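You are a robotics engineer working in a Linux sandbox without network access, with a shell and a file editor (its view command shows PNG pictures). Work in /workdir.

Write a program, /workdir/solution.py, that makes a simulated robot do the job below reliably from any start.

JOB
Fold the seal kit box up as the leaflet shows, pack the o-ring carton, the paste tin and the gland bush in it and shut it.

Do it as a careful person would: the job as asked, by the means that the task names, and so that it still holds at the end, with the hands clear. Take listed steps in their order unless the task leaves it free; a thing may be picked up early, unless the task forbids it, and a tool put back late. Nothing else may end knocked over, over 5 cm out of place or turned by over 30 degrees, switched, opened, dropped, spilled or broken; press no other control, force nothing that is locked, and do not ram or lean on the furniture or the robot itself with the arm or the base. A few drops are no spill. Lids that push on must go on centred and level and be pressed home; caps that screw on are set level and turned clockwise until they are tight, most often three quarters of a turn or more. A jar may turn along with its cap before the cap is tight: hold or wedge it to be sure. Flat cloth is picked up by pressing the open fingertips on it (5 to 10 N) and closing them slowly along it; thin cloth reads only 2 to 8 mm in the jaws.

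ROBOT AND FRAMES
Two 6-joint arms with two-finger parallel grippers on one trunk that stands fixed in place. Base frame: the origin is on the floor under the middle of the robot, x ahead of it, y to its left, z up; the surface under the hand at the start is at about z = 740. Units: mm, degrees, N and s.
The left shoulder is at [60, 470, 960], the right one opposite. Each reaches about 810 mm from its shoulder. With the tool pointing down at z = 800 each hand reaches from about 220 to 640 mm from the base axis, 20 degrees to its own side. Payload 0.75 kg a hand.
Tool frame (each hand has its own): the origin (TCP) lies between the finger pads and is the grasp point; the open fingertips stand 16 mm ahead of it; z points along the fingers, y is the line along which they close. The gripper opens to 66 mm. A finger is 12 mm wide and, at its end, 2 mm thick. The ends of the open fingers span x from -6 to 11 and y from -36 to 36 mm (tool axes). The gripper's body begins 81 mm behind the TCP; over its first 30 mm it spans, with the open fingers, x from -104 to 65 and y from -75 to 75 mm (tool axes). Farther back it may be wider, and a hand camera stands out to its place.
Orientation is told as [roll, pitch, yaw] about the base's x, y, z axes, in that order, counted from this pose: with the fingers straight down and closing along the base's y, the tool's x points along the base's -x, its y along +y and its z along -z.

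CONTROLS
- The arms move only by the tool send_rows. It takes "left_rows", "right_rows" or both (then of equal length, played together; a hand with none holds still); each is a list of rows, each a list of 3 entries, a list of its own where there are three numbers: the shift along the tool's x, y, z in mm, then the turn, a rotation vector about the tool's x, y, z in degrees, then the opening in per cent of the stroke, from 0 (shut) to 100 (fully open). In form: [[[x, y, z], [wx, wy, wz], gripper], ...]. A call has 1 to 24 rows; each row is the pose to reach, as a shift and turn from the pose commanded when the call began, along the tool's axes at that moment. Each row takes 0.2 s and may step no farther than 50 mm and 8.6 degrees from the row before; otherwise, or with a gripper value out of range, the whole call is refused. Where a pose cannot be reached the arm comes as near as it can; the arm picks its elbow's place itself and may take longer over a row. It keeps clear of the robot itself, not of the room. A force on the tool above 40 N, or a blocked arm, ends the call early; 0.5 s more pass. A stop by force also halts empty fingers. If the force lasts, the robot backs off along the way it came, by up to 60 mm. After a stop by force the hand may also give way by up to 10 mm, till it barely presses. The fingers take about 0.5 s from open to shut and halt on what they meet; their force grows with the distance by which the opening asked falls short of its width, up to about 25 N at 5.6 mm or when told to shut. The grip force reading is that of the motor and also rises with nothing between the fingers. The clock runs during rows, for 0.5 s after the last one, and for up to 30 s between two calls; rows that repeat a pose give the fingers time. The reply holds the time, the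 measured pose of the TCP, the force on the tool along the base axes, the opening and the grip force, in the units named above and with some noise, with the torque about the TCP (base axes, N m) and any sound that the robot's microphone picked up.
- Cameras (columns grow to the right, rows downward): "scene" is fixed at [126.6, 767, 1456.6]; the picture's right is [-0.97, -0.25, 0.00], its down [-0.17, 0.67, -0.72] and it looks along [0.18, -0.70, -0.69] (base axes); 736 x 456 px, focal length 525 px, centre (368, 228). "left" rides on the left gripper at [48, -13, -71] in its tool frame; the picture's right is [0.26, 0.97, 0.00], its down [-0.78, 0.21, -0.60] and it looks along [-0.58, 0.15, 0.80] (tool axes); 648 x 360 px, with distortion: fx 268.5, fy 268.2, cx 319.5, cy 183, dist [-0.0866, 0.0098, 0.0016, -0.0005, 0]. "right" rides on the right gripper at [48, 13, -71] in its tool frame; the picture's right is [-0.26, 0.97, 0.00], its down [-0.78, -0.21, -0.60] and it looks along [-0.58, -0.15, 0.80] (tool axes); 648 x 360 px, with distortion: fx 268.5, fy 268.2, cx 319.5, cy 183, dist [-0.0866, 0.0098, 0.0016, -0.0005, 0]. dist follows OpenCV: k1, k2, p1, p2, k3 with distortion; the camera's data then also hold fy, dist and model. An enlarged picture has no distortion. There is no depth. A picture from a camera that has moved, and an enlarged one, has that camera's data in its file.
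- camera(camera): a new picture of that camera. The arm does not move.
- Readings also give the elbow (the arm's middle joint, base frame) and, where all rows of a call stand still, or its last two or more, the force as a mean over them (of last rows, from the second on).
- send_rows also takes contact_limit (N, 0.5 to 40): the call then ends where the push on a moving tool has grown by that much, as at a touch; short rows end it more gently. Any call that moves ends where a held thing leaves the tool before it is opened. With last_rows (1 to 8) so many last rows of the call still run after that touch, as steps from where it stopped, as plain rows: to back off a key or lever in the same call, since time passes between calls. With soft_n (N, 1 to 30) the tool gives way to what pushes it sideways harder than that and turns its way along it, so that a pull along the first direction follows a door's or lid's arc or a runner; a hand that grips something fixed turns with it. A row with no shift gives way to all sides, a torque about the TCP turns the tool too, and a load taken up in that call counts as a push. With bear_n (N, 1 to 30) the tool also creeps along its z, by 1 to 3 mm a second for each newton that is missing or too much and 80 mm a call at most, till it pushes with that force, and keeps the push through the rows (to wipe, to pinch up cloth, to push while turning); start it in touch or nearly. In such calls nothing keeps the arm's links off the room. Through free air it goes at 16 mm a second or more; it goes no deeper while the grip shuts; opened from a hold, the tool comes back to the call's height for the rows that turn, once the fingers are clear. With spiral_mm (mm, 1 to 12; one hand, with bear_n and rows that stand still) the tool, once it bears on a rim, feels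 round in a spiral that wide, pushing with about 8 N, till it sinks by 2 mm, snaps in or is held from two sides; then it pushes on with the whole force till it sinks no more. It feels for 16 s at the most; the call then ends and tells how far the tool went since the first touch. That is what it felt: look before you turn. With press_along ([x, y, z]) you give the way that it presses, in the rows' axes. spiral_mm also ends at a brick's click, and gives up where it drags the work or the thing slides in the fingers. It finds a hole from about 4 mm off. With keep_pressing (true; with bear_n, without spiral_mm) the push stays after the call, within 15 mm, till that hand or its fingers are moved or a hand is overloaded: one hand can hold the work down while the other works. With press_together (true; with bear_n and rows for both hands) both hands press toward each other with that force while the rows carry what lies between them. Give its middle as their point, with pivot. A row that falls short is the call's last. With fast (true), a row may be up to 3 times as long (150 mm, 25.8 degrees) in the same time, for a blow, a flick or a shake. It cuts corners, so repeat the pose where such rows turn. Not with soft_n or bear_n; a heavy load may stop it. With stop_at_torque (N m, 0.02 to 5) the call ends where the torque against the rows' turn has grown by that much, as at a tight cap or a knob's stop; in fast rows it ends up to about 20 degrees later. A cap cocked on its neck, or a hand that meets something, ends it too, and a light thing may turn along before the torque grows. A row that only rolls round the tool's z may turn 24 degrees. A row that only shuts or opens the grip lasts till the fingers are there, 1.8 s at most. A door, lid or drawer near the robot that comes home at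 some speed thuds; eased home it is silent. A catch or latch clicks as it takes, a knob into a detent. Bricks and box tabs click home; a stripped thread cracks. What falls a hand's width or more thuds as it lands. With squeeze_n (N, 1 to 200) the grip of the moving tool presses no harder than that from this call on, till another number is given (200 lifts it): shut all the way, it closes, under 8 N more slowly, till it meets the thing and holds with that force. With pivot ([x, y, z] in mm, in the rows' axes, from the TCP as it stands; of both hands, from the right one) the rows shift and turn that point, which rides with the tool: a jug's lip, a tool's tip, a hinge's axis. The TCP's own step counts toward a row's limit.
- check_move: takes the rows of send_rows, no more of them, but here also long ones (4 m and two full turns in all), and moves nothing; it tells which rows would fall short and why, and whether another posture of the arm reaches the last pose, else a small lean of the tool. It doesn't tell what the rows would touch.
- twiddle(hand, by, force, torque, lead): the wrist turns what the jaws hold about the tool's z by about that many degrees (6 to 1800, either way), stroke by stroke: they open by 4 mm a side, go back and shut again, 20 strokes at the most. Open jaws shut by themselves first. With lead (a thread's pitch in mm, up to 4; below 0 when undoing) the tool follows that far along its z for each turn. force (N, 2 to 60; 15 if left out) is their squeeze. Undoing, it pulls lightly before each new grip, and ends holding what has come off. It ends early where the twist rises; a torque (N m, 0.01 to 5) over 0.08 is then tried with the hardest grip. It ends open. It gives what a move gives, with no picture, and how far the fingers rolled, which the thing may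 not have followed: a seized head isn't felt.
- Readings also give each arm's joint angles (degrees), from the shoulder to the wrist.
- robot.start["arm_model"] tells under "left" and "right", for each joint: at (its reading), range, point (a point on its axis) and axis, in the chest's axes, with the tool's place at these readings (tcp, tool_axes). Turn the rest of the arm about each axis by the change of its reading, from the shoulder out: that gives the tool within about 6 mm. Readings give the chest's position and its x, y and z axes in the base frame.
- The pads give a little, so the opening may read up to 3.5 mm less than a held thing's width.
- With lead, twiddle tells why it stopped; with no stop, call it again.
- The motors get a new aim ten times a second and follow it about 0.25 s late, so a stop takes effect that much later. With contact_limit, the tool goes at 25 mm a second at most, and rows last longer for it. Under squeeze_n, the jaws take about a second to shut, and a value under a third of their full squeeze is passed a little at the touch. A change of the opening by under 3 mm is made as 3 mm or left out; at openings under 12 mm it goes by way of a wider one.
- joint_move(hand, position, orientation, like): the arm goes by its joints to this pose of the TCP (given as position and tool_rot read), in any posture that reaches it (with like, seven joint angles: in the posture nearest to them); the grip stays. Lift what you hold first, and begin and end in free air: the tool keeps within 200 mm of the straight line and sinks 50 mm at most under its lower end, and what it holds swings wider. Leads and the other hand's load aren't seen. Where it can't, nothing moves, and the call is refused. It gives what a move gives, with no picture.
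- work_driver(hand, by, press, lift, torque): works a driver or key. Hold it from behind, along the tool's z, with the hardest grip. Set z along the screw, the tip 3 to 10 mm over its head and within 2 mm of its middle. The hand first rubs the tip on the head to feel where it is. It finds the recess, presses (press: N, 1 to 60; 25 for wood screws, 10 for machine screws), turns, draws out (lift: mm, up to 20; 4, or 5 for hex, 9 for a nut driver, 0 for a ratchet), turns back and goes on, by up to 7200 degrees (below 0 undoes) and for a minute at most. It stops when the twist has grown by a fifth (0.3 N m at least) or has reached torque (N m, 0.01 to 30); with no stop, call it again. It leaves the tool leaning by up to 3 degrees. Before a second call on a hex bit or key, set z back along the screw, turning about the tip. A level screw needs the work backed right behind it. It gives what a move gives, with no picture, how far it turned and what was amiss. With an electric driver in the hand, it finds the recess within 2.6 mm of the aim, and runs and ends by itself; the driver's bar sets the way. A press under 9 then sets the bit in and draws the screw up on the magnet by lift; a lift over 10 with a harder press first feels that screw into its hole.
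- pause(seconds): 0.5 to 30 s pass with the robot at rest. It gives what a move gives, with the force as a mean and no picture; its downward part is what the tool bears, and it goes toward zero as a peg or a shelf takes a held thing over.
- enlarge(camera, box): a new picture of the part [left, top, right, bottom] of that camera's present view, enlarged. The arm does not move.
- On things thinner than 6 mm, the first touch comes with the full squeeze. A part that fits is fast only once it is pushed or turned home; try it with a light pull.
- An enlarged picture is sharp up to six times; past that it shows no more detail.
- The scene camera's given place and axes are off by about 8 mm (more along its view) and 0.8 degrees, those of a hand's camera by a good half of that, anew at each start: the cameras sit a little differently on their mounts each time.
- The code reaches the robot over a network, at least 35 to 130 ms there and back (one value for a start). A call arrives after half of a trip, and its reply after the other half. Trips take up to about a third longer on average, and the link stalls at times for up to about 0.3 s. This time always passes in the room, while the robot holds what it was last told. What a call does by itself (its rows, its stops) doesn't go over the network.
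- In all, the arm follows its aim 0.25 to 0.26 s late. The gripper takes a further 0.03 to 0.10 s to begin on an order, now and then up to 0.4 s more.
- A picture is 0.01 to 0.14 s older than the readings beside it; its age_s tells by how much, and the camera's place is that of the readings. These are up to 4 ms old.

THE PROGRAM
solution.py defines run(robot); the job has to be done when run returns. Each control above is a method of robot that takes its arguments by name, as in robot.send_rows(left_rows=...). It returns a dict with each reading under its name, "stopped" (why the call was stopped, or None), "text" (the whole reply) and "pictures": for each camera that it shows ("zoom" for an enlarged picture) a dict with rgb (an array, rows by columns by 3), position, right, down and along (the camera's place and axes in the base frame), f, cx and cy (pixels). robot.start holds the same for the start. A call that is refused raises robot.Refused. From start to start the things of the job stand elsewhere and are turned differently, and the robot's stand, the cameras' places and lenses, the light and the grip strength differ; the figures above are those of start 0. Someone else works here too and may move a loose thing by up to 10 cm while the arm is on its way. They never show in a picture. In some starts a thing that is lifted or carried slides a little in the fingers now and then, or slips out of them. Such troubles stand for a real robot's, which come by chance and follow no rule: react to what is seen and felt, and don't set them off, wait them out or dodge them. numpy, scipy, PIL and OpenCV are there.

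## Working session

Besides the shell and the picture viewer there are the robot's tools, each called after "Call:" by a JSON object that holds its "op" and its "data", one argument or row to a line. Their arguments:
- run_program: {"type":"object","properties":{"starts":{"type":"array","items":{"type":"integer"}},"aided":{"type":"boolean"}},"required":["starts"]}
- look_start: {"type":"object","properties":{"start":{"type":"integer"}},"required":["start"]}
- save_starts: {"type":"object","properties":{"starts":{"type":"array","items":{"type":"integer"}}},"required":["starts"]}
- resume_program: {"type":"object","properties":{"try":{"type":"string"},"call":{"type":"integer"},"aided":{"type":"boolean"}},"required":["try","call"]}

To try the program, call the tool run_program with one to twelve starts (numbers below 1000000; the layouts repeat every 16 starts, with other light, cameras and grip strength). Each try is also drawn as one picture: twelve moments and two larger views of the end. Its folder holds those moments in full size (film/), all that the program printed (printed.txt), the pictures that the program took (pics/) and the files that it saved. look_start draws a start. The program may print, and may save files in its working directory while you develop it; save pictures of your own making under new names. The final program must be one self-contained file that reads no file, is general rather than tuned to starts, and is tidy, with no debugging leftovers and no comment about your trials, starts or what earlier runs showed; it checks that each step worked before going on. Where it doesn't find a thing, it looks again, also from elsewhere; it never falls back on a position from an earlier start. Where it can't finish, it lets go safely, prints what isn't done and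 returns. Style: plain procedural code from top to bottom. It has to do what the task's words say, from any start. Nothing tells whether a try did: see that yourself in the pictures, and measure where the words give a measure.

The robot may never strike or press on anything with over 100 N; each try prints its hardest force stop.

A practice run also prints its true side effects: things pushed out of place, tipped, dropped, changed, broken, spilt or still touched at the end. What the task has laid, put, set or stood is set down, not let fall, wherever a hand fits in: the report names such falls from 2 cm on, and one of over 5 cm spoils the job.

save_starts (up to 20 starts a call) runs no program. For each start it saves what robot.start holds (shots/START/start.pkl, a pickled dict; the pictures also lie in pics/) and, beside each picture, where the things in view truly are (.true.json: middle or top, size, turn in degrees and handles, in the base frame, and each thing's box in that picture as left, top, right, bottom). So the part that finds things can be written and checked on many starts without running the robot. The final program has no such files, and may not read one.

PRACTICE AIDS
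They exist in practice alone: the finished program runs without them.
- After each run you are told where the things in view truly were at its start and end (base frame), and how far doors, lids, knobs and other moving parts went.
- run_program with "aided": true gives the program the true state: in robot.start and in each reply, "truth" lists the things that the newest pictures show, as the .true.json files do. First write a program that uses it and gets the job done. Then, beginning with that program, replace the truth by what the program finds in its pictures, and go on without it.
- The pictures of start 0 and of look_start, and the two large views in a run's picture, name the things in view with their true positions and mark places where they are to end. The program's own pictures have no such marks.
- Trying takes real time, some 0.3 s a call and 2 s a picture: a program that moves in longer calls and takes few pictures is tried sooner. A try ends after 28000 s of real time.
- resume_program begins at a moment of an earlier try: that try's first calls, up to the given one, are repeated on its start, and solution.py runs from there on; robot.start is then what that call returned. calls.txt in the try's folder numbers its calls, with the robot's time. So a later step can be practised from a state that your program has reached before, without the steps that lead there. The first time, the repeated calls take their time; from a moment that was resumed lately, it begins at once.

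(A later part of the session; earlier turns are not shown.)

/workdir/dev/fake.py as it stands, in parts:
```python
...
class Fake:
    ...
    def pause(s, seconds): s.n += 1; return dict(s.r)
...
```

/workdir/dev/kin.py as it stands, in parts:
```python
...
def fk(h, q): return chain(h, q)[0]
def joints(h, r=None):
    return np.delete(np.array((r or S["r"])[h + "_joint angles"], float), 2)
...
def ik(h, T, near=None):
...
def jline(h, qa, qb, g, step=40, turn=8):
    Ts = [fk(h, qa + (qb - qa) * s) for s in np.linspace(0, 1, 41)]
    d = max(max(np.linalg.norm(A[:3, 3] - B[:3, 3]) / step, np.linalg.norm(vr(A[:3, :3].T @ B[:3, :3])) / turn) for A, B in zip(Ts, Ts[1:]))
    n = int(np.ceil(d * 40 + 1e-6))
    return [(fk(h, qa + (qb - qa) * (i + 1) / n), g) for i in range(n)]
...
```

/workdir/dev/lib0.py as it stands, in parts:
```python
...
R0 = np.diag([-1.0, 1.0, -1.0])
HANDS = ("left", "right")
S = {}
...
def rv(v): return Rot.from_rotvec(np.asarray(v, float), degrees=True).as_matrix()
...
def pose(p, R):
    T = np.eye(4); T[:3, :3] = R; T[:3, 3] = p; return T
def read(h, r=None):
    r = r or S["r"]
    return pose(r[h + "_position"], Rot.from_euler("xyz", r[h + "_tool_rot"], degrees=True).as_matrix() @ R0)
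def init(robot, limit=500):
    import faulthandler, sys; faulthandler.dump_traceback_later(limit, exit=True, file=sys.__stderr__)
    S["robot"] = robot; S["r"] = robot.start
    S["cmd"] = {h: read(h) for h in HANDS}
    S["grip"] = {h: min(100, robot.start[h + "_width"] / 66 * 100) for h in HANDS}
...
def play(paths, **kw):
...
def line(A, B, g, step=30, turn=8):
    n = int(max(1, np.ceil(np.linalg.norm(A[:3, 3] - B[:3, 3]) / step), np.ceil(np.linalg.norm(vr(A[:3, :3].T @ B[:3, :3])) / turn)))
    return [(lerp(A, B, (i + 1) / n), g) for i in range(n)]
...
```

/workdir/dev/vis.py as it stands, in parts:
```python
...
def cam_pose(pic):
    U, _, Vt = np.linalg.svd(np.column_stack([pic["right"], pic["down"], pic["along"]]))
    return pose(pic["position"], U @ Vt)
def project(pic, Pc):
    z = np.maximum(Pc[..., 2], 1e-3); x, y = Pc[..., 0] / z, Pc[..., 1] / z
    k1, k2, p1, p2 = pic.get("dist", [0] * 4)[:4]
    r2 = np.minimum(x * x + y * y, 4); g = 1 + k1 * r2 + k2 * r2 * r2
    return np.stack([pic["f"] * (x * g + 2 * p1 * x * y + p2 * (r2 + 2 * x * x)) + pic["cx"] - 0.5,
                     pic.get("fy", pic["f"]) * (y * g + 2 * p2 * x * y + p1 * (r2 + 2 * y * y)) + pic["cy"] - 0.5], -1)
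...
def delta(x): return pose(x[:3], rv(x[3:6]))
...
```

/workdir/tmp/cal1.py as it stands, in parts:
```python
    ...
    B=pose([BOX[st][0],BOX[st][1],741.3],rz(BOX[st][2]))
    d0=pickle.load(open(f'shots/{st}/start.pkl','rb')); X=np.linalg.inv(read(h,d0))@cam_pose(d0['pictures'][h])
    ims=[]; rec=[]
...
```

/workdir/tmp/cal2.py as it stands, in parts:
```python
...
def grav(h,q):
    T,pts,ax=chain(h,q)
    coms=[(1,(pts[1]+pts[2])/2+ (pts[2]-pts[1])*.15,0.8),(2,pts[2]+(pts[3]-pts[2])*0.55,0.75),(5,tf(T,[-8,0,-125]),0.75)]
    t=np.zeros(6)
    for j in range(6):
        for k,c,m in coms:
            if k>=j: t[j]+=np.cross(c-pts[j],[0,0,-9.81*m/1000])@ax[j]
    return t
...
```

View /workdir/tmp/a.png

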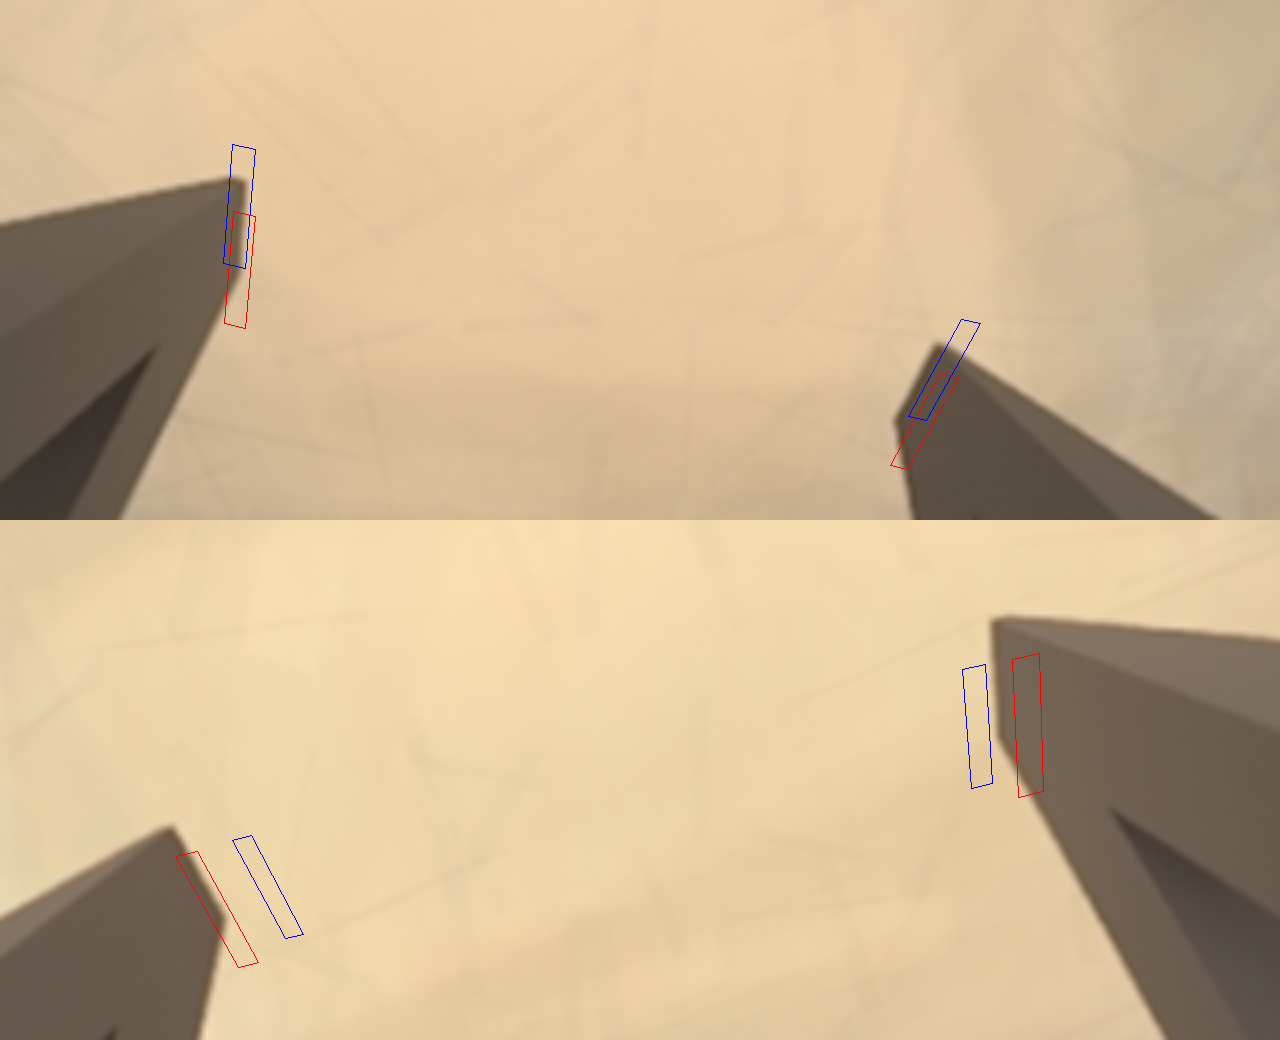

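```bash
cd /workdir; cat >> dev/vis.py <<'EOF'
def rays(pic, px):
    K = np.array([[pic["f"], 0, pic["cx"] - 0.5], [0, pic.get("fy", pic["f"]), pic["cy"] - 0.5], [0, 0, 1]])
    n = cv2.undistortPointsIter(np.asarray(px, float).reshape(-1, 1, 2), K, np.array(pic.get("dist", [0.0] * 5), float), None, None, (3, 30, 1e-6))[:, 0]
    return np.c_[n, np.ones(len(n))]
EOF
cat > tmp/cal4.py <<'EOF'
for f in ('lib0','kin','vis'): exec(open(f'dev/{f}.py').read())
D=pickle.load(open('tmp/cal.pkl','rb'))
cam={(12,'left'):[6.07,-0.72,0.46,-0.22,0.26,0],(12,'right'):[-5.54,-0.97,11.55,-0.25,0.5,-0.02]}
pts={(12,'left'):[(245,180),(241,272),(938,344),(896,420),(160,343)],(12,'right'):[(172,306),(224,400),(991,99),(999,222),(1111,287)]}
for k in cam:
    X=delta(np.array(cam[k]))@D[k][0]['X']; px=(np.array(pts[k])+.5)/4-.5+[170,80]
    d=rays(D[k][0]['pic'],px)@X[:3,:3].T; o=X[:3,3]
    print(k,o); print(o+d*((16-o[2])/d[:,2:])); print(o+d*((np.sign(d[:,1:2])*33-o[1])/d[:,1:2]))
im=np.mean([r['pic']['rgb'] for r in D[12,'left']],0); im=(255*(im/255)**0.5).astype('u1')[...,::-1]
cv2.imwrite('tmp/a.png',cv2.resize(im,None,fx=2,fy=2,interpolation=cv2.INTER_CUBIC))
EOF
python3 tmp/cal4.py
```

```text
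(12, 'left') [ 53.9 -14.9 -69.9]
[[  9.3 -34.2  16. ]
 [  0.  -33.8  16. ]
 [  9.1  31.3  16. ]
 [ -0.4  31.1  16. ]
 [ -9.8 -40.9  16. ]]
[[ 12.  -33.   10.8]
 [  2.3 -33.   12.3]
 [  7.4  33.   19.2]
 [ -2.6  33.   19.5]
 [  9.6 -33.  -10.2]]
(12, 'right') [ 42.3  10.7 -58.9]
[[  8.7 -33.9  16. ]
 [ -1.  -33.9  16. ]
 [  9.5  31.6  16. ]
 [ -0.7  31.7  16. ]
 [ -8.9  40.5  16. ]]
[[  9.4 -33.   14.5]
 [ -0.1 -33.   14.4]
 [  7.3  33.   20.9]
 [ -3.4  33.   20.7]
 [  4.   33.   -2.8]]
```

View /workdir/tmp/a.png

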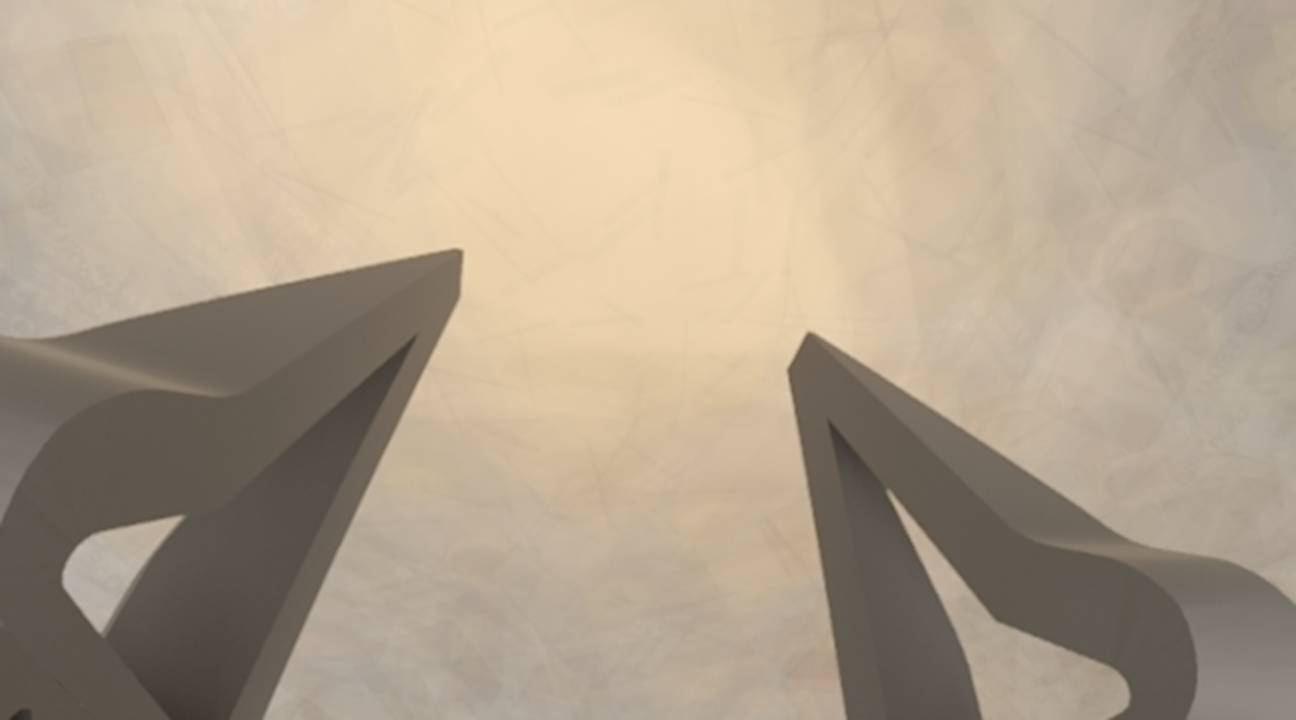

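```bash
cd /workdir; cat > tmp/cal5.py <<'EOF'
for f in ('lib0','kin','vis'): exec(open(f'dev/{f}.py').read())
D=pickle.load(open('tmp/cal.pkl','rb'))
k=(12,'left'); X=delta(np.array([6.07,-0.72,0.46,-0.22,0.26,0]))@D[k][0]['X']; o=X[:3,3]
for y,pts in ((-34,[(461,251),(459,297),(232,398),(150,390),(60,430),(0,520),(263,720)]),(31.3,[(809,332),(788,370),(1030,538),(1100,555),(1170,595),(1197,670),(846,720)])):
    d=rays(D[k][0]['pic'],(np.array(pts)+.5)/2-.5)@X[:3,:3].T
    print(o+d*((y-o[1])/d[:,1:2]))
# outer ridge: same x,z as the inner knee
for p,z in (((50,337),-28),((1130,540),-28)):
    d=rays(D[k][0]['pic'],(np.array([p])+.5)/2-.5)@X[:3,:3].T
    for z in (-20,-25,-30,-35): print(o+d*((z-o[2])/d[:,2:]))
exec(open('tmp/cal2.py').read().split('for key,rec')[0].split("'rb'))")[1])
np.set_printoptions(precision=2)
for st in (12,8):
    L=pickle.load(open(f'runs/006_start{st}/log.pkl','rb'))[1:]
    qc=np.array([ik('right',r['cmd'],joints('right',r['move'])) for r in L]); qm=np.array([ik('right',read('right',r['move']),joints('right',r['move'])) for r in L])
    G=np.array([grav('right',q) for q in qm]); dq=np.diff(qc,axis=0); e=(qm-qc)[1:]
    for j in range(6):
        A=np.c_[np.ones(len(e)),G[1:,j],np.tanh(dq[:,j]/0.7)]; x=np.linalg.lstsq(A,e[:,j],rcond=None)[0]
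        print(st,j,x,'res',(e[:,j]-A@x).std().round(2),'G',G[:,j].mean().round(2),G[:,j].std().round(2))
EOF
python3 tmp/cal5.py
```

```text
[[  9.8 -34.   14.4]
 [ -0.2 -34.   15.9]
 [ 27.7 -34.  -45.3]
 [ 32.9 -34.  -50.8]
 [ 34.7 -34.  -55.6]
 [ 33.4 -34.  -59.1]
 [ -4.9 -34.  -52.8]]
[[  9.1  31.3  15.9]
 [ -0.5  31.3  16.2]
 [ 23.7  31.3 -41.4]
 [ 28.4  31.3 -46.5]
 [ 31.   31.3 -51.8]
 [ 29.3  31.3 -56.5]
 [-13.3  31.3 -43.7]]
[[  4.5 -76.2 -20. ]]
[[  9.5 -70.1 -25. ]]
[[ 14.4 -63.9 -30. ]]
[[ 19.4 -57.8 -35. ]]
[[  4.3  86.  -20. ]]
[[  9.2  75.9 -25. ]]
[[ 14.2  65.8 -30. ]]
[[ 19.2  55.7 -35. ]]
12 0 [ 0.04  0.   -0.22] res 0.12 G 0.0 0.0
12 1 [-1.34  0.28 -0.67] res 0.35 G 8.17 0.75
12 2 [ 2.71 -1.01 -0.42] res 0.78 G 3.29 0.12
12 3 [-0.46  0.33 -0.26] res 0.2 G -0.01 0.15
12 4 [ 0.38  1.   -0.1 ] res 0.49 G 0.03 0.08
12 5 [ 0.14 -0.44 -0.34] res 0.29 G 0.0 0.01
8 0 [-0.03  0.   -0.15] res 0.18 G 0.0 0.0
8 1 [-2.05  0.36 -0.73] res 0.34 G 8.26 0.63
8 2 [ 4.48 -1.54 -0.29] res 0.69 G 3.31 0.12
8 3 [-0.65  0.36 -0.16] res 0.2 G -0.01 0.18
8 4 [0.41 0.43 0.04] res 0.45 G 0.04 0.08
8 5 [ 0.17  3.64 -0.5 ] res 0.19 G 0.0 0.02
```

```bash
cd /workdir; cat > tmp/top.py <<'EOF'
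import json
for f in ('lib0','kin','vis'): exec(open(f'dev/{f}.py').read())
outs=[]
for st in (11,5,13,10):
    p=pickle.load(open(f'shots/{st}/start.pkl','rb'))['pictures']['scene']
    Y,X=np.meshgrid(np.arange(750,-650,-2.),np.arange(900,0,-2.))
    px=project(p,tf(np.linalg.inv(cam_pose(p)),np.stack([X,Y,740+0*X],-1))).astype('f4')
    im=cv2.remap(p['rgb'],px[...,0],px[...,1],cv2.INTER_LINEAR)[...,::-1].copy()
    for x in range(100,900,100):
        cv2.line(im,(0,(900-x)//2),(700,(900-x)//2),(255,255,0),1); cv2.putText(im,str(x),(0,(900-x)//2),0,.4,(0,0,255))
    for y in range(-600,800,100):
        cv2.line(im,((750-y)//2,0),((750-y)//2,450),(255,255,0),1); cv2.putText(im,str(y),((750-y)//2,12),0,.4,(0,0,255))
    outs.append(im)
cv2.imwrite('tmp/a.png',np.vstack([np.hstack(outs[:2]),np.hstack(outs[2:])]))
EOF
python3 tmp/top.py
```

```text
(no output)
```

View /workdir/tmp/a.png

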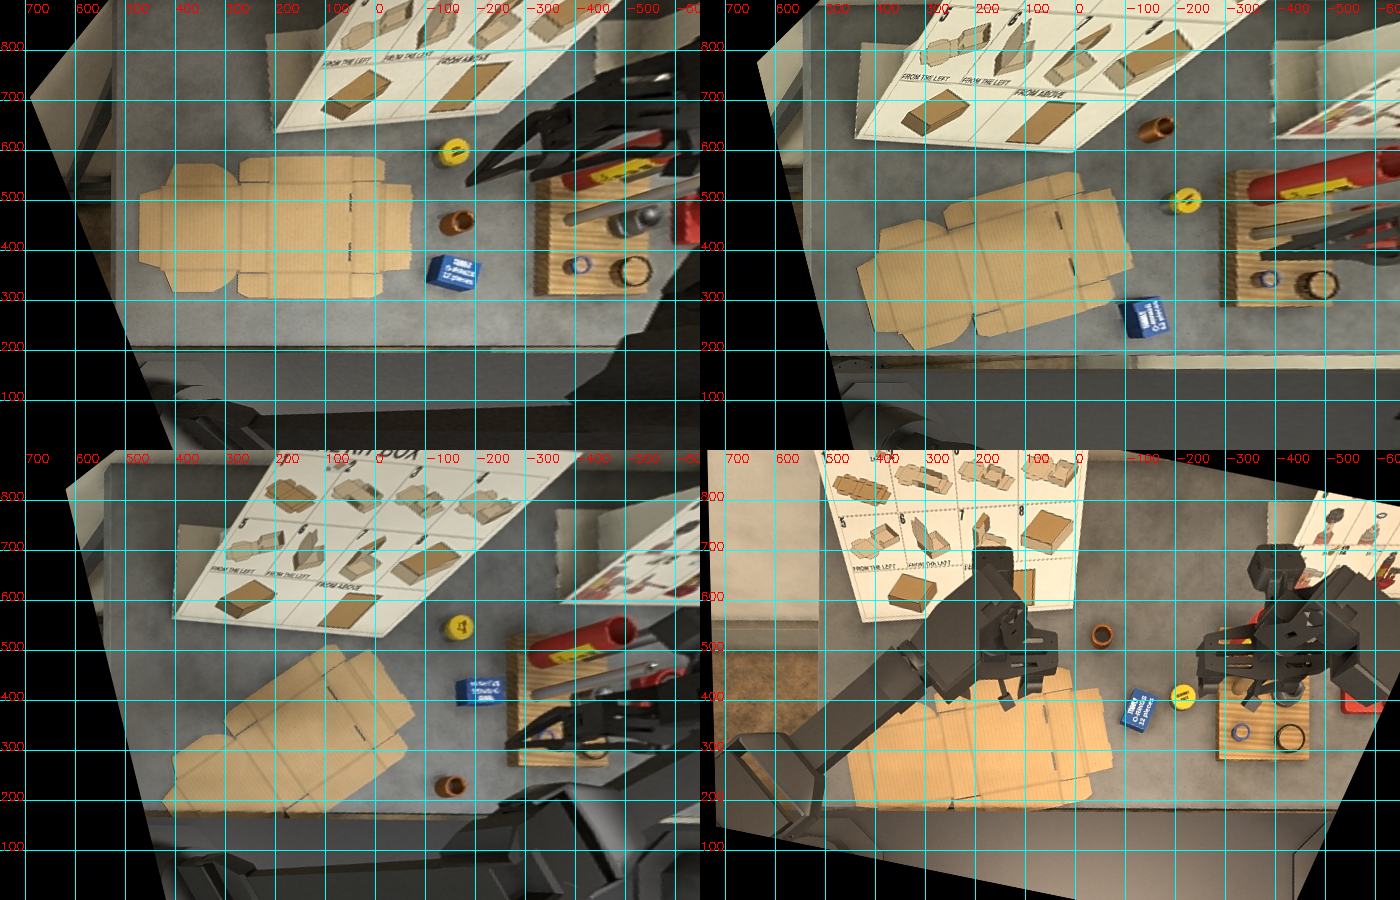

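```bash
cd /workdir; cat > dev/e3.py <<'EOF'
def run(robot):
    init(robot)
    rng = np.random.default_rng(1); log = []
    for k in range(14):
        base = np.array([rng.uniform(0, 25), rng.uniform(-15, 30), 0, rng.uniform(-60, 60), rng.uniform(30, 110), rng.uniform(-120, 120)])
        base[2] = rng.uniform(55, 80) - base[1]
        if k >= 10: base[1], base[2] = rng.uniform(35, 55), rng.uniform(18, 30)
        for i in range(6):
            q = base + (rng.uniform(-2.5, 2.5, 6) if i else 0)
            play({h: jline(h, ik(h, S["cmd"][h], joints(h)), q, 0, 38, 7.5) for h in HANDS})
            log.append({h: (q, ik(h, read(h), joints(h)), joints(h), S["r"][h + "_contact_force"]) for h in HANDS})
        S["r"] = robot.pause(seconds=1)
        log.append({h: (q, ik(h, read(h), joints(h)), joints(h), S["r"][h + "_contact_force"]) for h in HANDS})
    pickle.dump(log, open("log.pkl", "wb"))
EOF
cat dev/lib0.py dev/kin.py dev/e3.py > solution.py; cd tmp;  timeout 60 python3 ../dev/fake.py ../solution.py 12 | cut -c1-80 | tail -2; python3 - <<'EOF'
for f in ('lib0','kin'): exec(open(f'/workdir/dev/{f}.py').read())
L=pickle.load(open('log.pkl','rb')); P=np.array([fk('left',l['left'][0])[:3,3] for l in L]); print(P.min(0),P.max(0)); print(P[::7])
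EOF
```

```text
calls 100
[ 450.6   88.3 1077.4] [ 739.6  508.5 1441.2]
[[ 551.7  492.  1170.3]
 [ 642.7  469.7 1246.1]
 [ 572.   238.  1251.2]
 [ 547.4  306.6 1292. ]
 [ 572.6  440.1 1218.3]
 [ 462.8  451.5 1230. ]
 [ 462.1  394.8 1155.5]
 [ 616.2  481.6 1338.3]
 [ 671.1  357.4 1241.1]
 [ 492.4  367.9 1430.7]
 [ 533.4  155.  1158. ]
 [ 570.3  253.8 1087.5]
 [ 728.7  342.7 1175.2]
 [ 709.7  105.8 1126.5]]
```

Call:
{"op": "run_program", "data": {
  "starts": [12,8]
}}

```text
start 12: the program ran to its end; ended at 143 s after 100 calls; force stops 0; side effects: none; picture: runs/007_start12/film.png
truly, at the start (base frame, mm): seal kit box middle [312.0, 55.0, 741.0], turned -3.0 degrees; o-ring carton middle [492.0, -113.0, 750.0], turned -86.0 degrees; seal kit box inside top [312.0, 57.0, 743.0], turned -3.0 degrees; paste tin middle [343.0, -240.0, 749.0], turned -52.0 degrees; gland bush middle [261.0, -166.0, 750.0], turned -93.0 degrees; jack ram middle [432.0, -407.0, 820.0], turned -90.0 degrees; seal kit box inner wall middle [302.0, -109.0, 741.0], turned to -0.0 degrees (shut 90.0, open 0.0); seal kit box wall top middle [304.0, -81.0, 741.0], turned to -0.0 degrees (shut 90.0, open 0.0); wiper ring middle [344.0, -409.0, 769.0], turned -90.0 degrees; seal kit box right front ear middle [417.0, -58.0, 741.0], turned to -0.0 degrees (shut 90.0, open 0.0); seal kit box front wall middle [306.0, -52.0, 741.0], turned to -0.0 degrees (shut 90.0, open 0.0); seal kit box left side middle [200.0, 62.0, 741.0], turned to -0.0 degrees (shut 90.0, open 0.0); seal kit box back wall middle [318.0, 162.0, 741.0], turned to -0.0 degrees (shut 90.0, open 0.0); oil tank middle [512.0, -417.0, 808.0], turned -90.0 degrees; seal kit box left front ear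 middle [194.0, -46.0, 741.0], turned to -0.0 degrees (shut 90.0, open 0.0); seal kit box left back ear middle [206.0, 168.0, 741.0], turned to 0.0 degrees (shut 90.0, open 0.0)
truly, at the end (base frame, mm): seal kit box middle [312.0, 55.0, 741.0], turned -3.0 degrees; o-ring carton middle [492.0, -113.0, 750.0], turned -86.0 degrees; seal kit box inside top [312.0, 57.0, 743.0], turned -3.0 degrees; paste tin middle [343.0, -240.0, 749.0], turned -52.0 degrees; gland bush middle [261.0, -166.0, 750.0], turned -93.0 degrees; seal kit box leaflet middle [729.0, 7.0, 873.0], turned -87.0 degrees
truly, parts that move: seal kit box inner wall turns from 90 (shut) to 0 (open) degrees: -0 at the start, -0 to -0 on the way, -0 at the end; seal kit box wall top turns from 90 (shut) to 0 (open) degrees: -0 at the start, -0 to -0 on the way, -0 at the end; seal kit box right front ear turns from 90 (shut) to 0 (open) degrees: -0 at the start, -0 to -0 on the way, -0 at the end; seal kit box front wall turns from 90 (shut) to 0 (open) degrees: -0 at the start, -0 to -0 on the way, -0 at the end; seal kit box left side turns from 90 (shut) to 0 (open) degrees: -0 at the start, -0 to -0 on the way, -0 at the end; seal kit box back wall turns from 90 (shut) to 0 (open) degrees: -0 at the start, -0 to -0 on the way, -0 at the end; seal kit box left front ear turns from 90 (shut) to 0 (open) degrees: -0 at the start, -0 to -0 on the way, -0 at the end; seal kit box left back ear turns from 90 (shut) to 0 (open) degrees: 0 at the start, 0 to 0 on the way, 0 at the end

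start 8: the program ran to its end; ended at 143 s after 100 calls; force stops 0; side effects: none; picture: runs/007_start8/film.png
truly, at the start (base frame, mm): seal kit box middle [327.0, 69.0, 741.0], turned 11.0 degrees; o-ring carton middle [529.0, -208.0, 750.0], turned 18.0 degrees; seal kit box inside top [326.0, 71.0, 743.0], turned 11.0 degrees; paste tin middle [356.0, -185.0, 749.0], turned -154.0 degrees; gland bush middle [249.0, -192.0, 750.0], turned -139.0 degrees; jack ram middle [382.0, -307.0, 820.0], turned -90.0 degrees; oil tank middle [462.0, -317.0, 808.0], turned -90.0 degrees; wiper ring middle [294.0, -309.0, 769.0], turned -90.0 degrees; seal kit box front wall middle [347.0, -36.0, 741.0], turned to -0.0 degrees (shut 90.0, open 0.0); seal kit box right side middle [437.0, 90.0, 741.0], turned to 0.0 degrees (shut 90.0, open 0.0); ram cylinder middle [466.0, -407.0, 805.0], turned -90.0 degrees; seal kit box wall top middle [352.0, -64.0, 741.0], turned to -0.0 degrees (shut 90.0, open 0.0); seal kit box back wall middle [307.0, 175.0, 741.0], turned to -0.0 degrees (shut 90.0, open 0.0); seal kit box left side middle [216.0, 48.0, 741.0], turned to 0.0 degrees (shut 90.0, open 0.0); top nut middle [374.0, -399.0, 771.0], turned -90.0 degrees; jack parts board middle [374.0, -359.0, 755.0], turned -90.0 degrees
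truly, at the end (base frame, mm): seal kit box middle [327.0, 69.0, 741.0], turned 11.0 degrees; o-ring carton middle [529.0, -208.0, 750.0], turned 18.0 degrees; seal kit box inside top [326.0, 71.0, 743.0], turned 11.0 degrees; paste tin middle [356.0, -185.0, 749.0], turned -154.0 degrees; gland bush middle [249.0, -192.0, 750.0], turned -139.0 degrees; seal kit box leaflet middle [608.0, 183.0, 873.0], turned -86.0 degrees; oil tank middle [462.0, -317.0, 808.0], turned -90.0 degrees
truly, parts that move: seal kit box front wall turns from 90 (shut) to 0 (open) degrees: -0 at the start, -0 to -0 on the way, -0 at the end; seal kit box right side turns from 90 (shut) to 0 (open) degrees: 0 at the start, 0 to 0 on the way, 0 at the end; seal kit box wall top turns from 90 (shut) to 0 (open) degrees: -0 at the start, -0 to -0 on the way, -0 at the end; seal kit box back wall turns from 90 (shut) to 0 (open) degrees: -0 at the start, -0 to -0 on the way, -0 at the end; seal kit box left side turns from 90 (shut) to 0 (open) degrees: 0 at the start, 0 to 0 on the way, 0 at the end; seal kit box right lid wing turns from 90 (shut) to 0 (open) degrees: 0 at the start, 0 to 0 on the way, 0 at the end; seal kit box right front ear turns from 90 (shut) to 0 (open) degrees: -0 at the start, -0 to -0 on the way, -0 at the end; seal kit box right back ear turns from 90 (shut) to 0 (open) degrees: 0 at the start, 0 to 0 on the way, 0 at the end
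```

```bash
cd /workdir; cat > tmp/sv.py <<'EOF'
for f in ('lib0','kin'): exec(open(f'dev/{f}.py').read())
exec(open('tmp/cal2.py').read().split('for key,rec')[0].split("'rb'))")[1])
import matplotlib; matplotlib.use('Agg'); import matplotlib.pyplot as plt
fig,ax=plt.subplots(4,6,figsize=(20,12))
for a,(st,h) in enumerate([(12,'left'),(12,'right'),(8,'left'),(8,'right')]):
    L=pickle.load(open(f'runs/007_start{st}/log.pkl','rb'))
    qc=np.array([l[h][0] for l in L]); qm=np.array([l[h][1] if l[h][1] is not None else l[h][2] for l in L]); G=np.array([grav(h,q) for q in qm])
    for j in range(6):
        ax[a,j].scatter(np.diff(qc[:,j]).clip(-5,5),(qm-qc)[1:,j],c=G[1:,j],s=12); ax[a,j].grid()
plt.tight_layout(); plt.savefig('tmp/a.png',dpi=75)
EOF
python3 tmp/sv.py
```

```text
Traceback (most recent call last):
  File "/workdir/tmp/sv.py", line 3, in <module>
    import matplotlib; matplotlib.use('Agg'); import matplotlib.pyplot as plt
    ^^^^^^^^^^^^^^^^^
ModuleNotFoundError: No module named 'matplotlib'
```

```bash
cd /workdir; cat > dev/plot.py <<'EOF'
import numpy as np, cv2
def plot(series, size=(300, 240), title=""):
    W, H = size; im = np.full((H, W, 3), 255, "u1")
    X = np.concatenate([s[0] for s in series]); Y = np.concatenate([s[1] for s in series])
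    x0, x1, y0, y1 = X.min(), X.max() + 1e-6, Y.min(), Y.max() + 1e-6
    f = lambda x, y: (int(35 + (x - x0) / (x1 - x0) * (W - 45)), int(H - 20 - (y - y0) / (y1 - y0) * (H - 35)))
    for v in np.linspace(0, 1, 5):
        y = y0 + v * (y1 - y0); x = x0 + v * (x1 - x0)
        cv2.line(im, f(x0, y), f(x1, y), (220,) * 3); cv2.putText(im, f"{y:.1f}", (0, f(x0, y)[1]), 0, .35, (0, 0, 0))
        cv2.line(im, f(x, y0), f(x, y1), (220,) * 3); cv2.putText(im, f"{x:.1f}", (f(x, y0)[0] - 12, H - 5), 0, .35, (0, 0, 0))
    for s, c in zip(series, [(255, 0, 0), (0, 0, 255), (0, 150, 0), (0, 0, 0), (200, 0, 200), (0, 160, 200)] * 5):
        for x, y in zip(*s[:2]): cv2.circle(im, f(x, y), 2, c, -1)
    cv2.putText(im, title, (40, 11), 0, .4, (0, 0, 0)); return im
EOF
cat > tmp/sv.py <<'EOF'
for f in ('lib0','kin','plot'): exec(open(f'dev/{f}.py').read())
exec(open('tmp/cal2.py').read().split('for key,rec')[0].split("'rb'))")[1])
rows=[]
for a,(st,h) in enumerate([(12,'left'),(12,'right'),(8,'left'),(8,'right')]):
    L=pickle.load(open(f'runs/007_start{st}/log.pkl','rb'))
    qc=np.array([l[h][0] for l in L]); qm=np.array([l[h][1] if l[h][1] is not None else l[h][2] for l in L]); G=np.array([grav(h,q) for q in qm])
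    k=np.arange(len(L)-1)<69
    rows.append(np.hstack([plot([((qc[1:,j]-qm[:-1,j]).clip(-5,5)[m],(qm-qc)[1:,j][m]) for m in (k,~k)],(260,240)) for j in range(6)]))
cv2.imwrite('tmp/a.png',np.vstack(rows))
EOF
python3 tmp/sv.py
```

```text
Traceback (most recent call last):
  File "/workdir/tmp/sv.py", line 6, in <module>
    qc=np.array([l[h][0] for l in L]); qm=np.array([l[h][1] if l[h][1] is not None else l[h][2] for l in L]); G=np.array([grav(h,q) for q in qm])
                                                                                                                          ~~~~^^^^^
  File "<string>", line 4, in grav
NameError: name 'tf' is not defined. Did you mean: 'f'?
```

View /workdir/tmp/a.png

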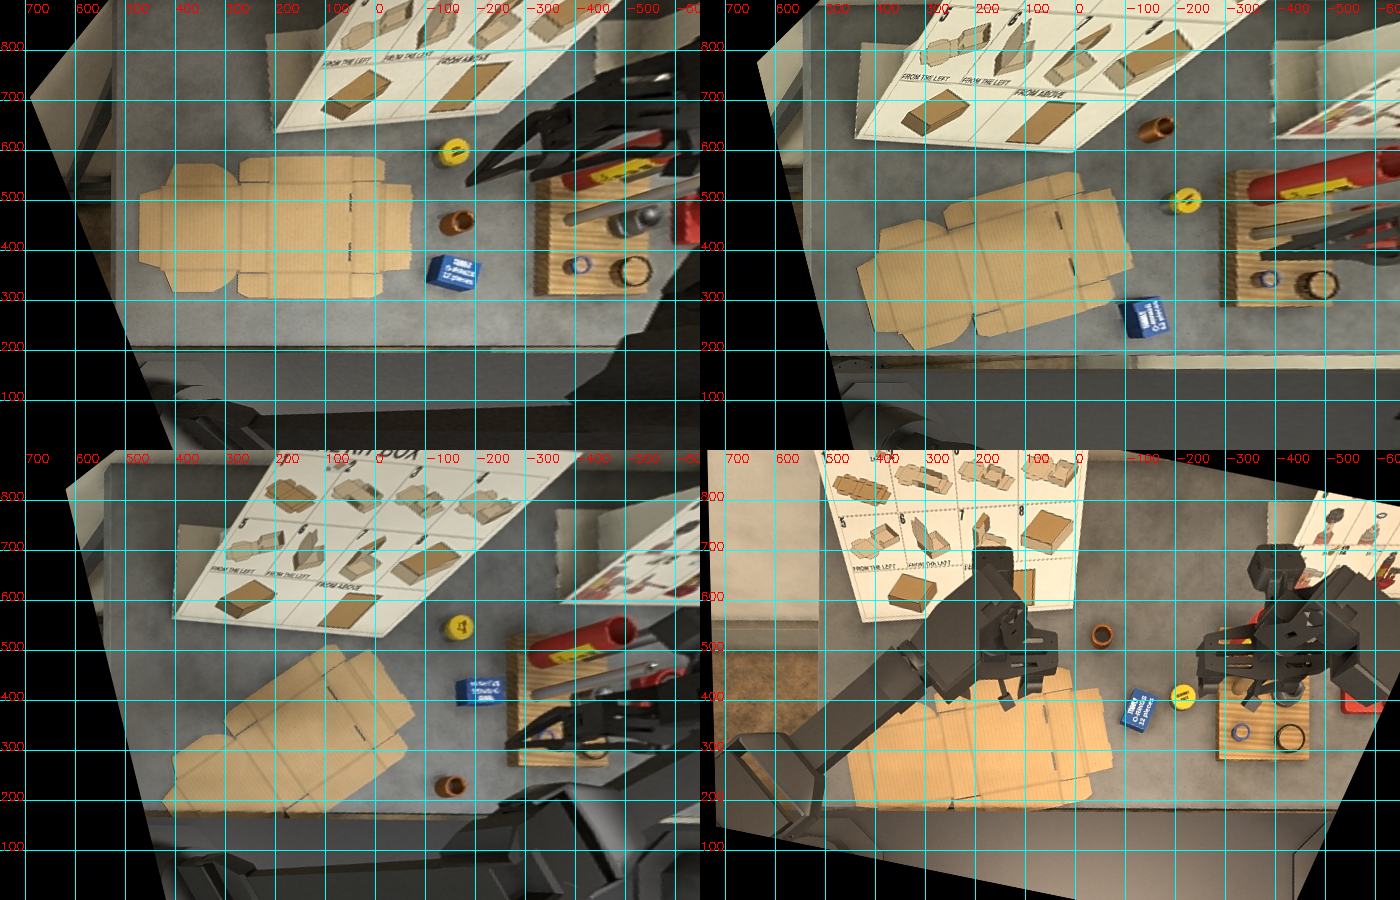

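```bash
cd /workdir; sed -i "s/'kin','plot'/'kin','vis','plot'/" tmp/sv.py; python3 tmp/sv.py
```

```text
(no output)
```

View /workdir/tmp/a.png

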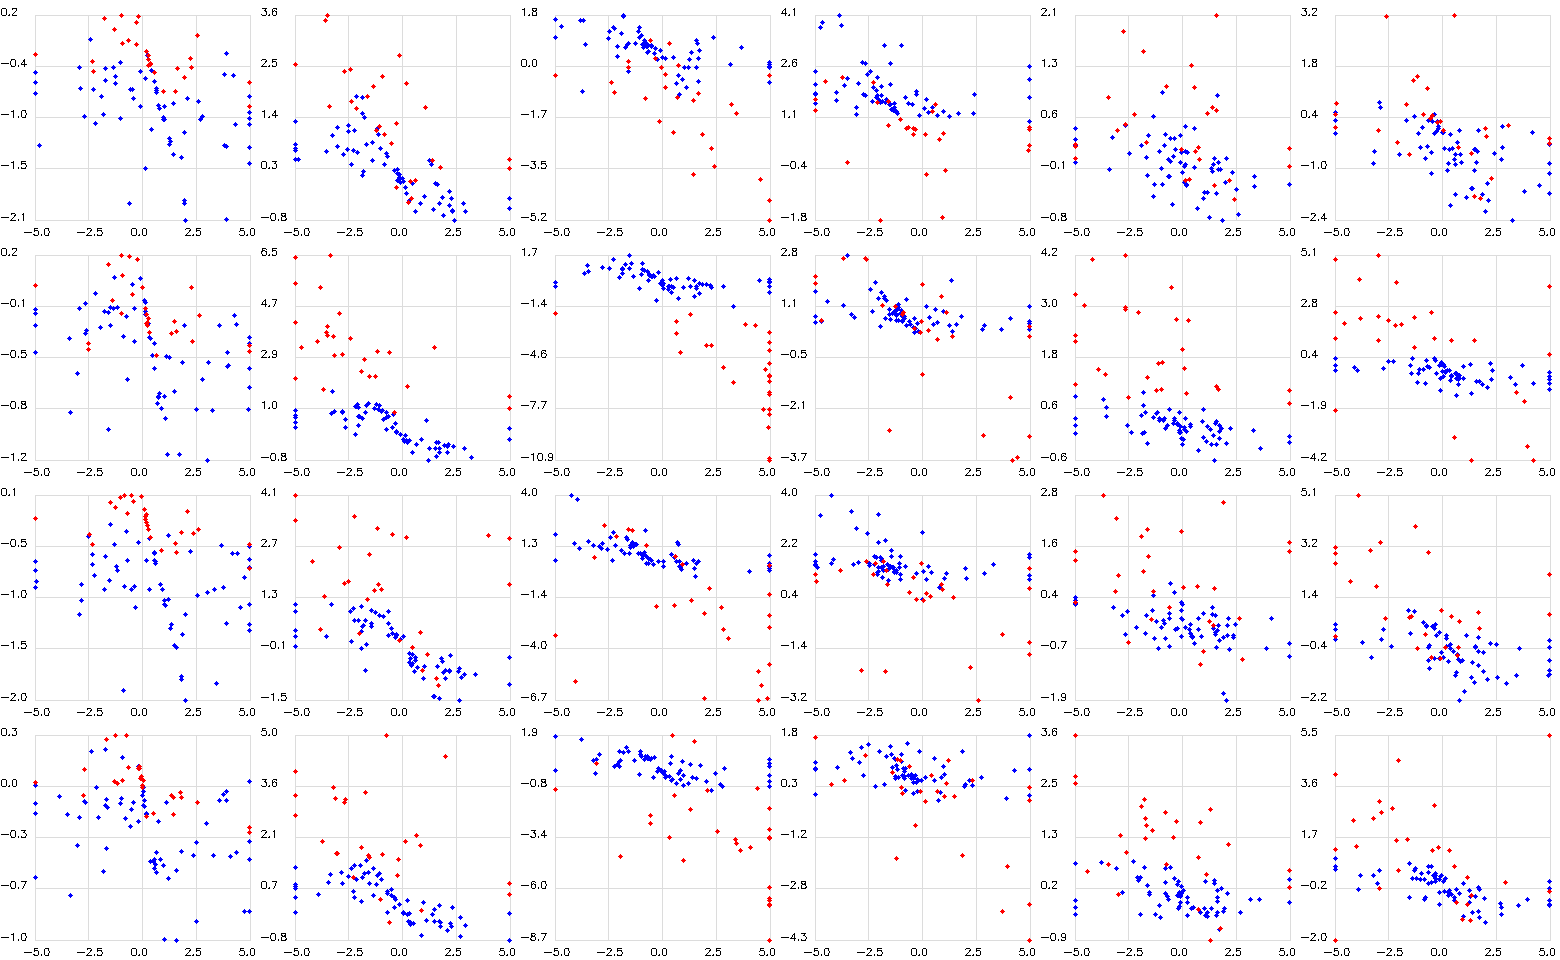

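```bash
cd /workdir; cat > tmp/sv.py <<'EOF'
from scipy.optimize import least_squares
for f in ('lib0','kin','vis','plot'): exec(open(f'dev/{f}.py').read())
exec(open('tmp/cal2.py').read().split('for key,rec')[0].split("'rb'))")[1])
np.set_printoptions(precision=2)
rows=[]
for a,(st,h) in enumerate([(12,'left'),(12,'right'),(8,'left'),(8,'right')]):
    L=pickle.load(open(f'runs/007_start{st}/log.pkl','rb'))[:84]
    d0=pickle.load(open(f'shots/{st}/start.pkl','rb')); M0=read(h,d0)
    qc0=np.array([l[h][0] for l in L]); qm=np.array([l[h][1] if l[h][1] is not None else l[h][2] for l in L]); G=np.array([grav(h,q) for q in qm])
    def cmds(x):
        D=pose(M0[:3,3]+x[:3],rv(x[3:6])@R0)@np.linalg.inv(M0)
        o=[ik(h,D@fk(h,q),q) for q in qc0]
        return np.array([a if a is not None else b for a,b in zip(o,qc0)])
    def res(x):
        qc=cmds(x); g=x[6:12]*G; want=qc[1:]+g[1:]-qm[:-1]
        e=qm[1:]-qc[1:]-g[1:]+np.clip(want,-abs(x[12:18]),abs(x[12:18]))
        return np.r_[e.ravel(),x[6:12]*.01]
    s=least_squares(res,np.r_[np.zeros(12),np.ones(6)*.4],loss='soft_l1',f_scale=.2); x=s.x
    print(st,h,'start read',d0[h+'_position'],d0[h+'_tool_rot'],'cmd0',M0[:3,3]+x[:3],x[3:6],'sag',x[6:12],'fric',x[12:18],'res',s.fun[:-6].reshape(-1,6).std(0))
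    print('    q0-qcmd0',ik(h,M0)-ik(h,pose(M0[:3,3]+x[:3],rv(x[3:6])@R0)),grav(h,ik(h,M0)))
    qc=cmds(x); g=x[6:12]*G
    k=np.arange(len(L)-1)<69
    rows.append(np.hstack([plot([((qc[1:,j]+g[1:,j]-qm[:-1,j]).clip(-5,5)[m],(qm-qc-g)[1:,j][m]) for m in (k,~k)],(260,240)) for j in range(6)]))
cv2.imwrite('tmp/a.png',np.vstack(rows))
EOF
timeout 400 python3 tmp/sv.py
```

```text
12 left start read [282.6, 60.3, 1049.0] [1.2, 0.6, -0.2] cmd0 [ 282.16   60.19 1059.41] [-0.11 -0.06 -0.24] sag [-0.    0.17  0.13  0.69  0.46  1.1 ] fric [0.23 0.68 0.5  0.27 0.14 0.23] res [0.15 0.3  0.47 0.27 0.3  0.33]
    q0-qcmd0 [-0.03  0.95  0.52 -0.05 -0.01 -0.  ] [ 0.    6.84  3.41  0.05  0.02 -0.  ]
12 right start read [361.0, -209.7, 1007.4] [-0.8, 0.8, 0.2] cmd0 [ 362.51 -208.33 1014.6 ] [ 0.03 -0.02  0.12] sag [-0.    0.13  0.19  0.5   0.48  1.22] fric [0.22 0.67 0.6  0.21 0.2  0.21] res [0.16 0.41 0.89 0.32 0.37 0.44]
    q0-qcmd0 [ 0.04  0.56  0.65 -0.09 -0.04 -0.03] [ 0.    5.5   3.42  0.04  0.03 -0.  ]
8 left start read [347.7, 57.3, 998.8] [1.0, 0.9, -0.3] cmd0 [ 349.1    56.54 1010.33] [-0.19 -0.17 -0.3 ] sag [ 0.    0.15  0.24  0.88  0.44 -0.29] fric [0.17 0.65 0.56 0.19 0.19 0.3 ] res [0.18 0.53 1.12 0.28 0.52 0.52]
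    q0-qcmd0 [0.01 0.92 0.67 0.19 0.01 0.01] [ 0.    7.56  3.44  0.05  0.02 -0.  ]
8 right start read [367.5, -254.8, 1016.8] [-0.6, 1.0, 0.3] cmd0 [ 368.27 -253.87 1022.68] [0.04 0.15 0.28] sag [-0.    0.17  0.13  0.71  0.35  2.03] fric [0.17 0.63 0.5  0.17 0.22 0.4 ] res [0.18 0.47 1.06 0.3  0.46 0.51]
    q0-qcmd0 [-0.03  0.61  0.36 -0.04  0.09 -0.05] [ 0.    5.05  3.43  0.03  0.04 -0.  ]
```

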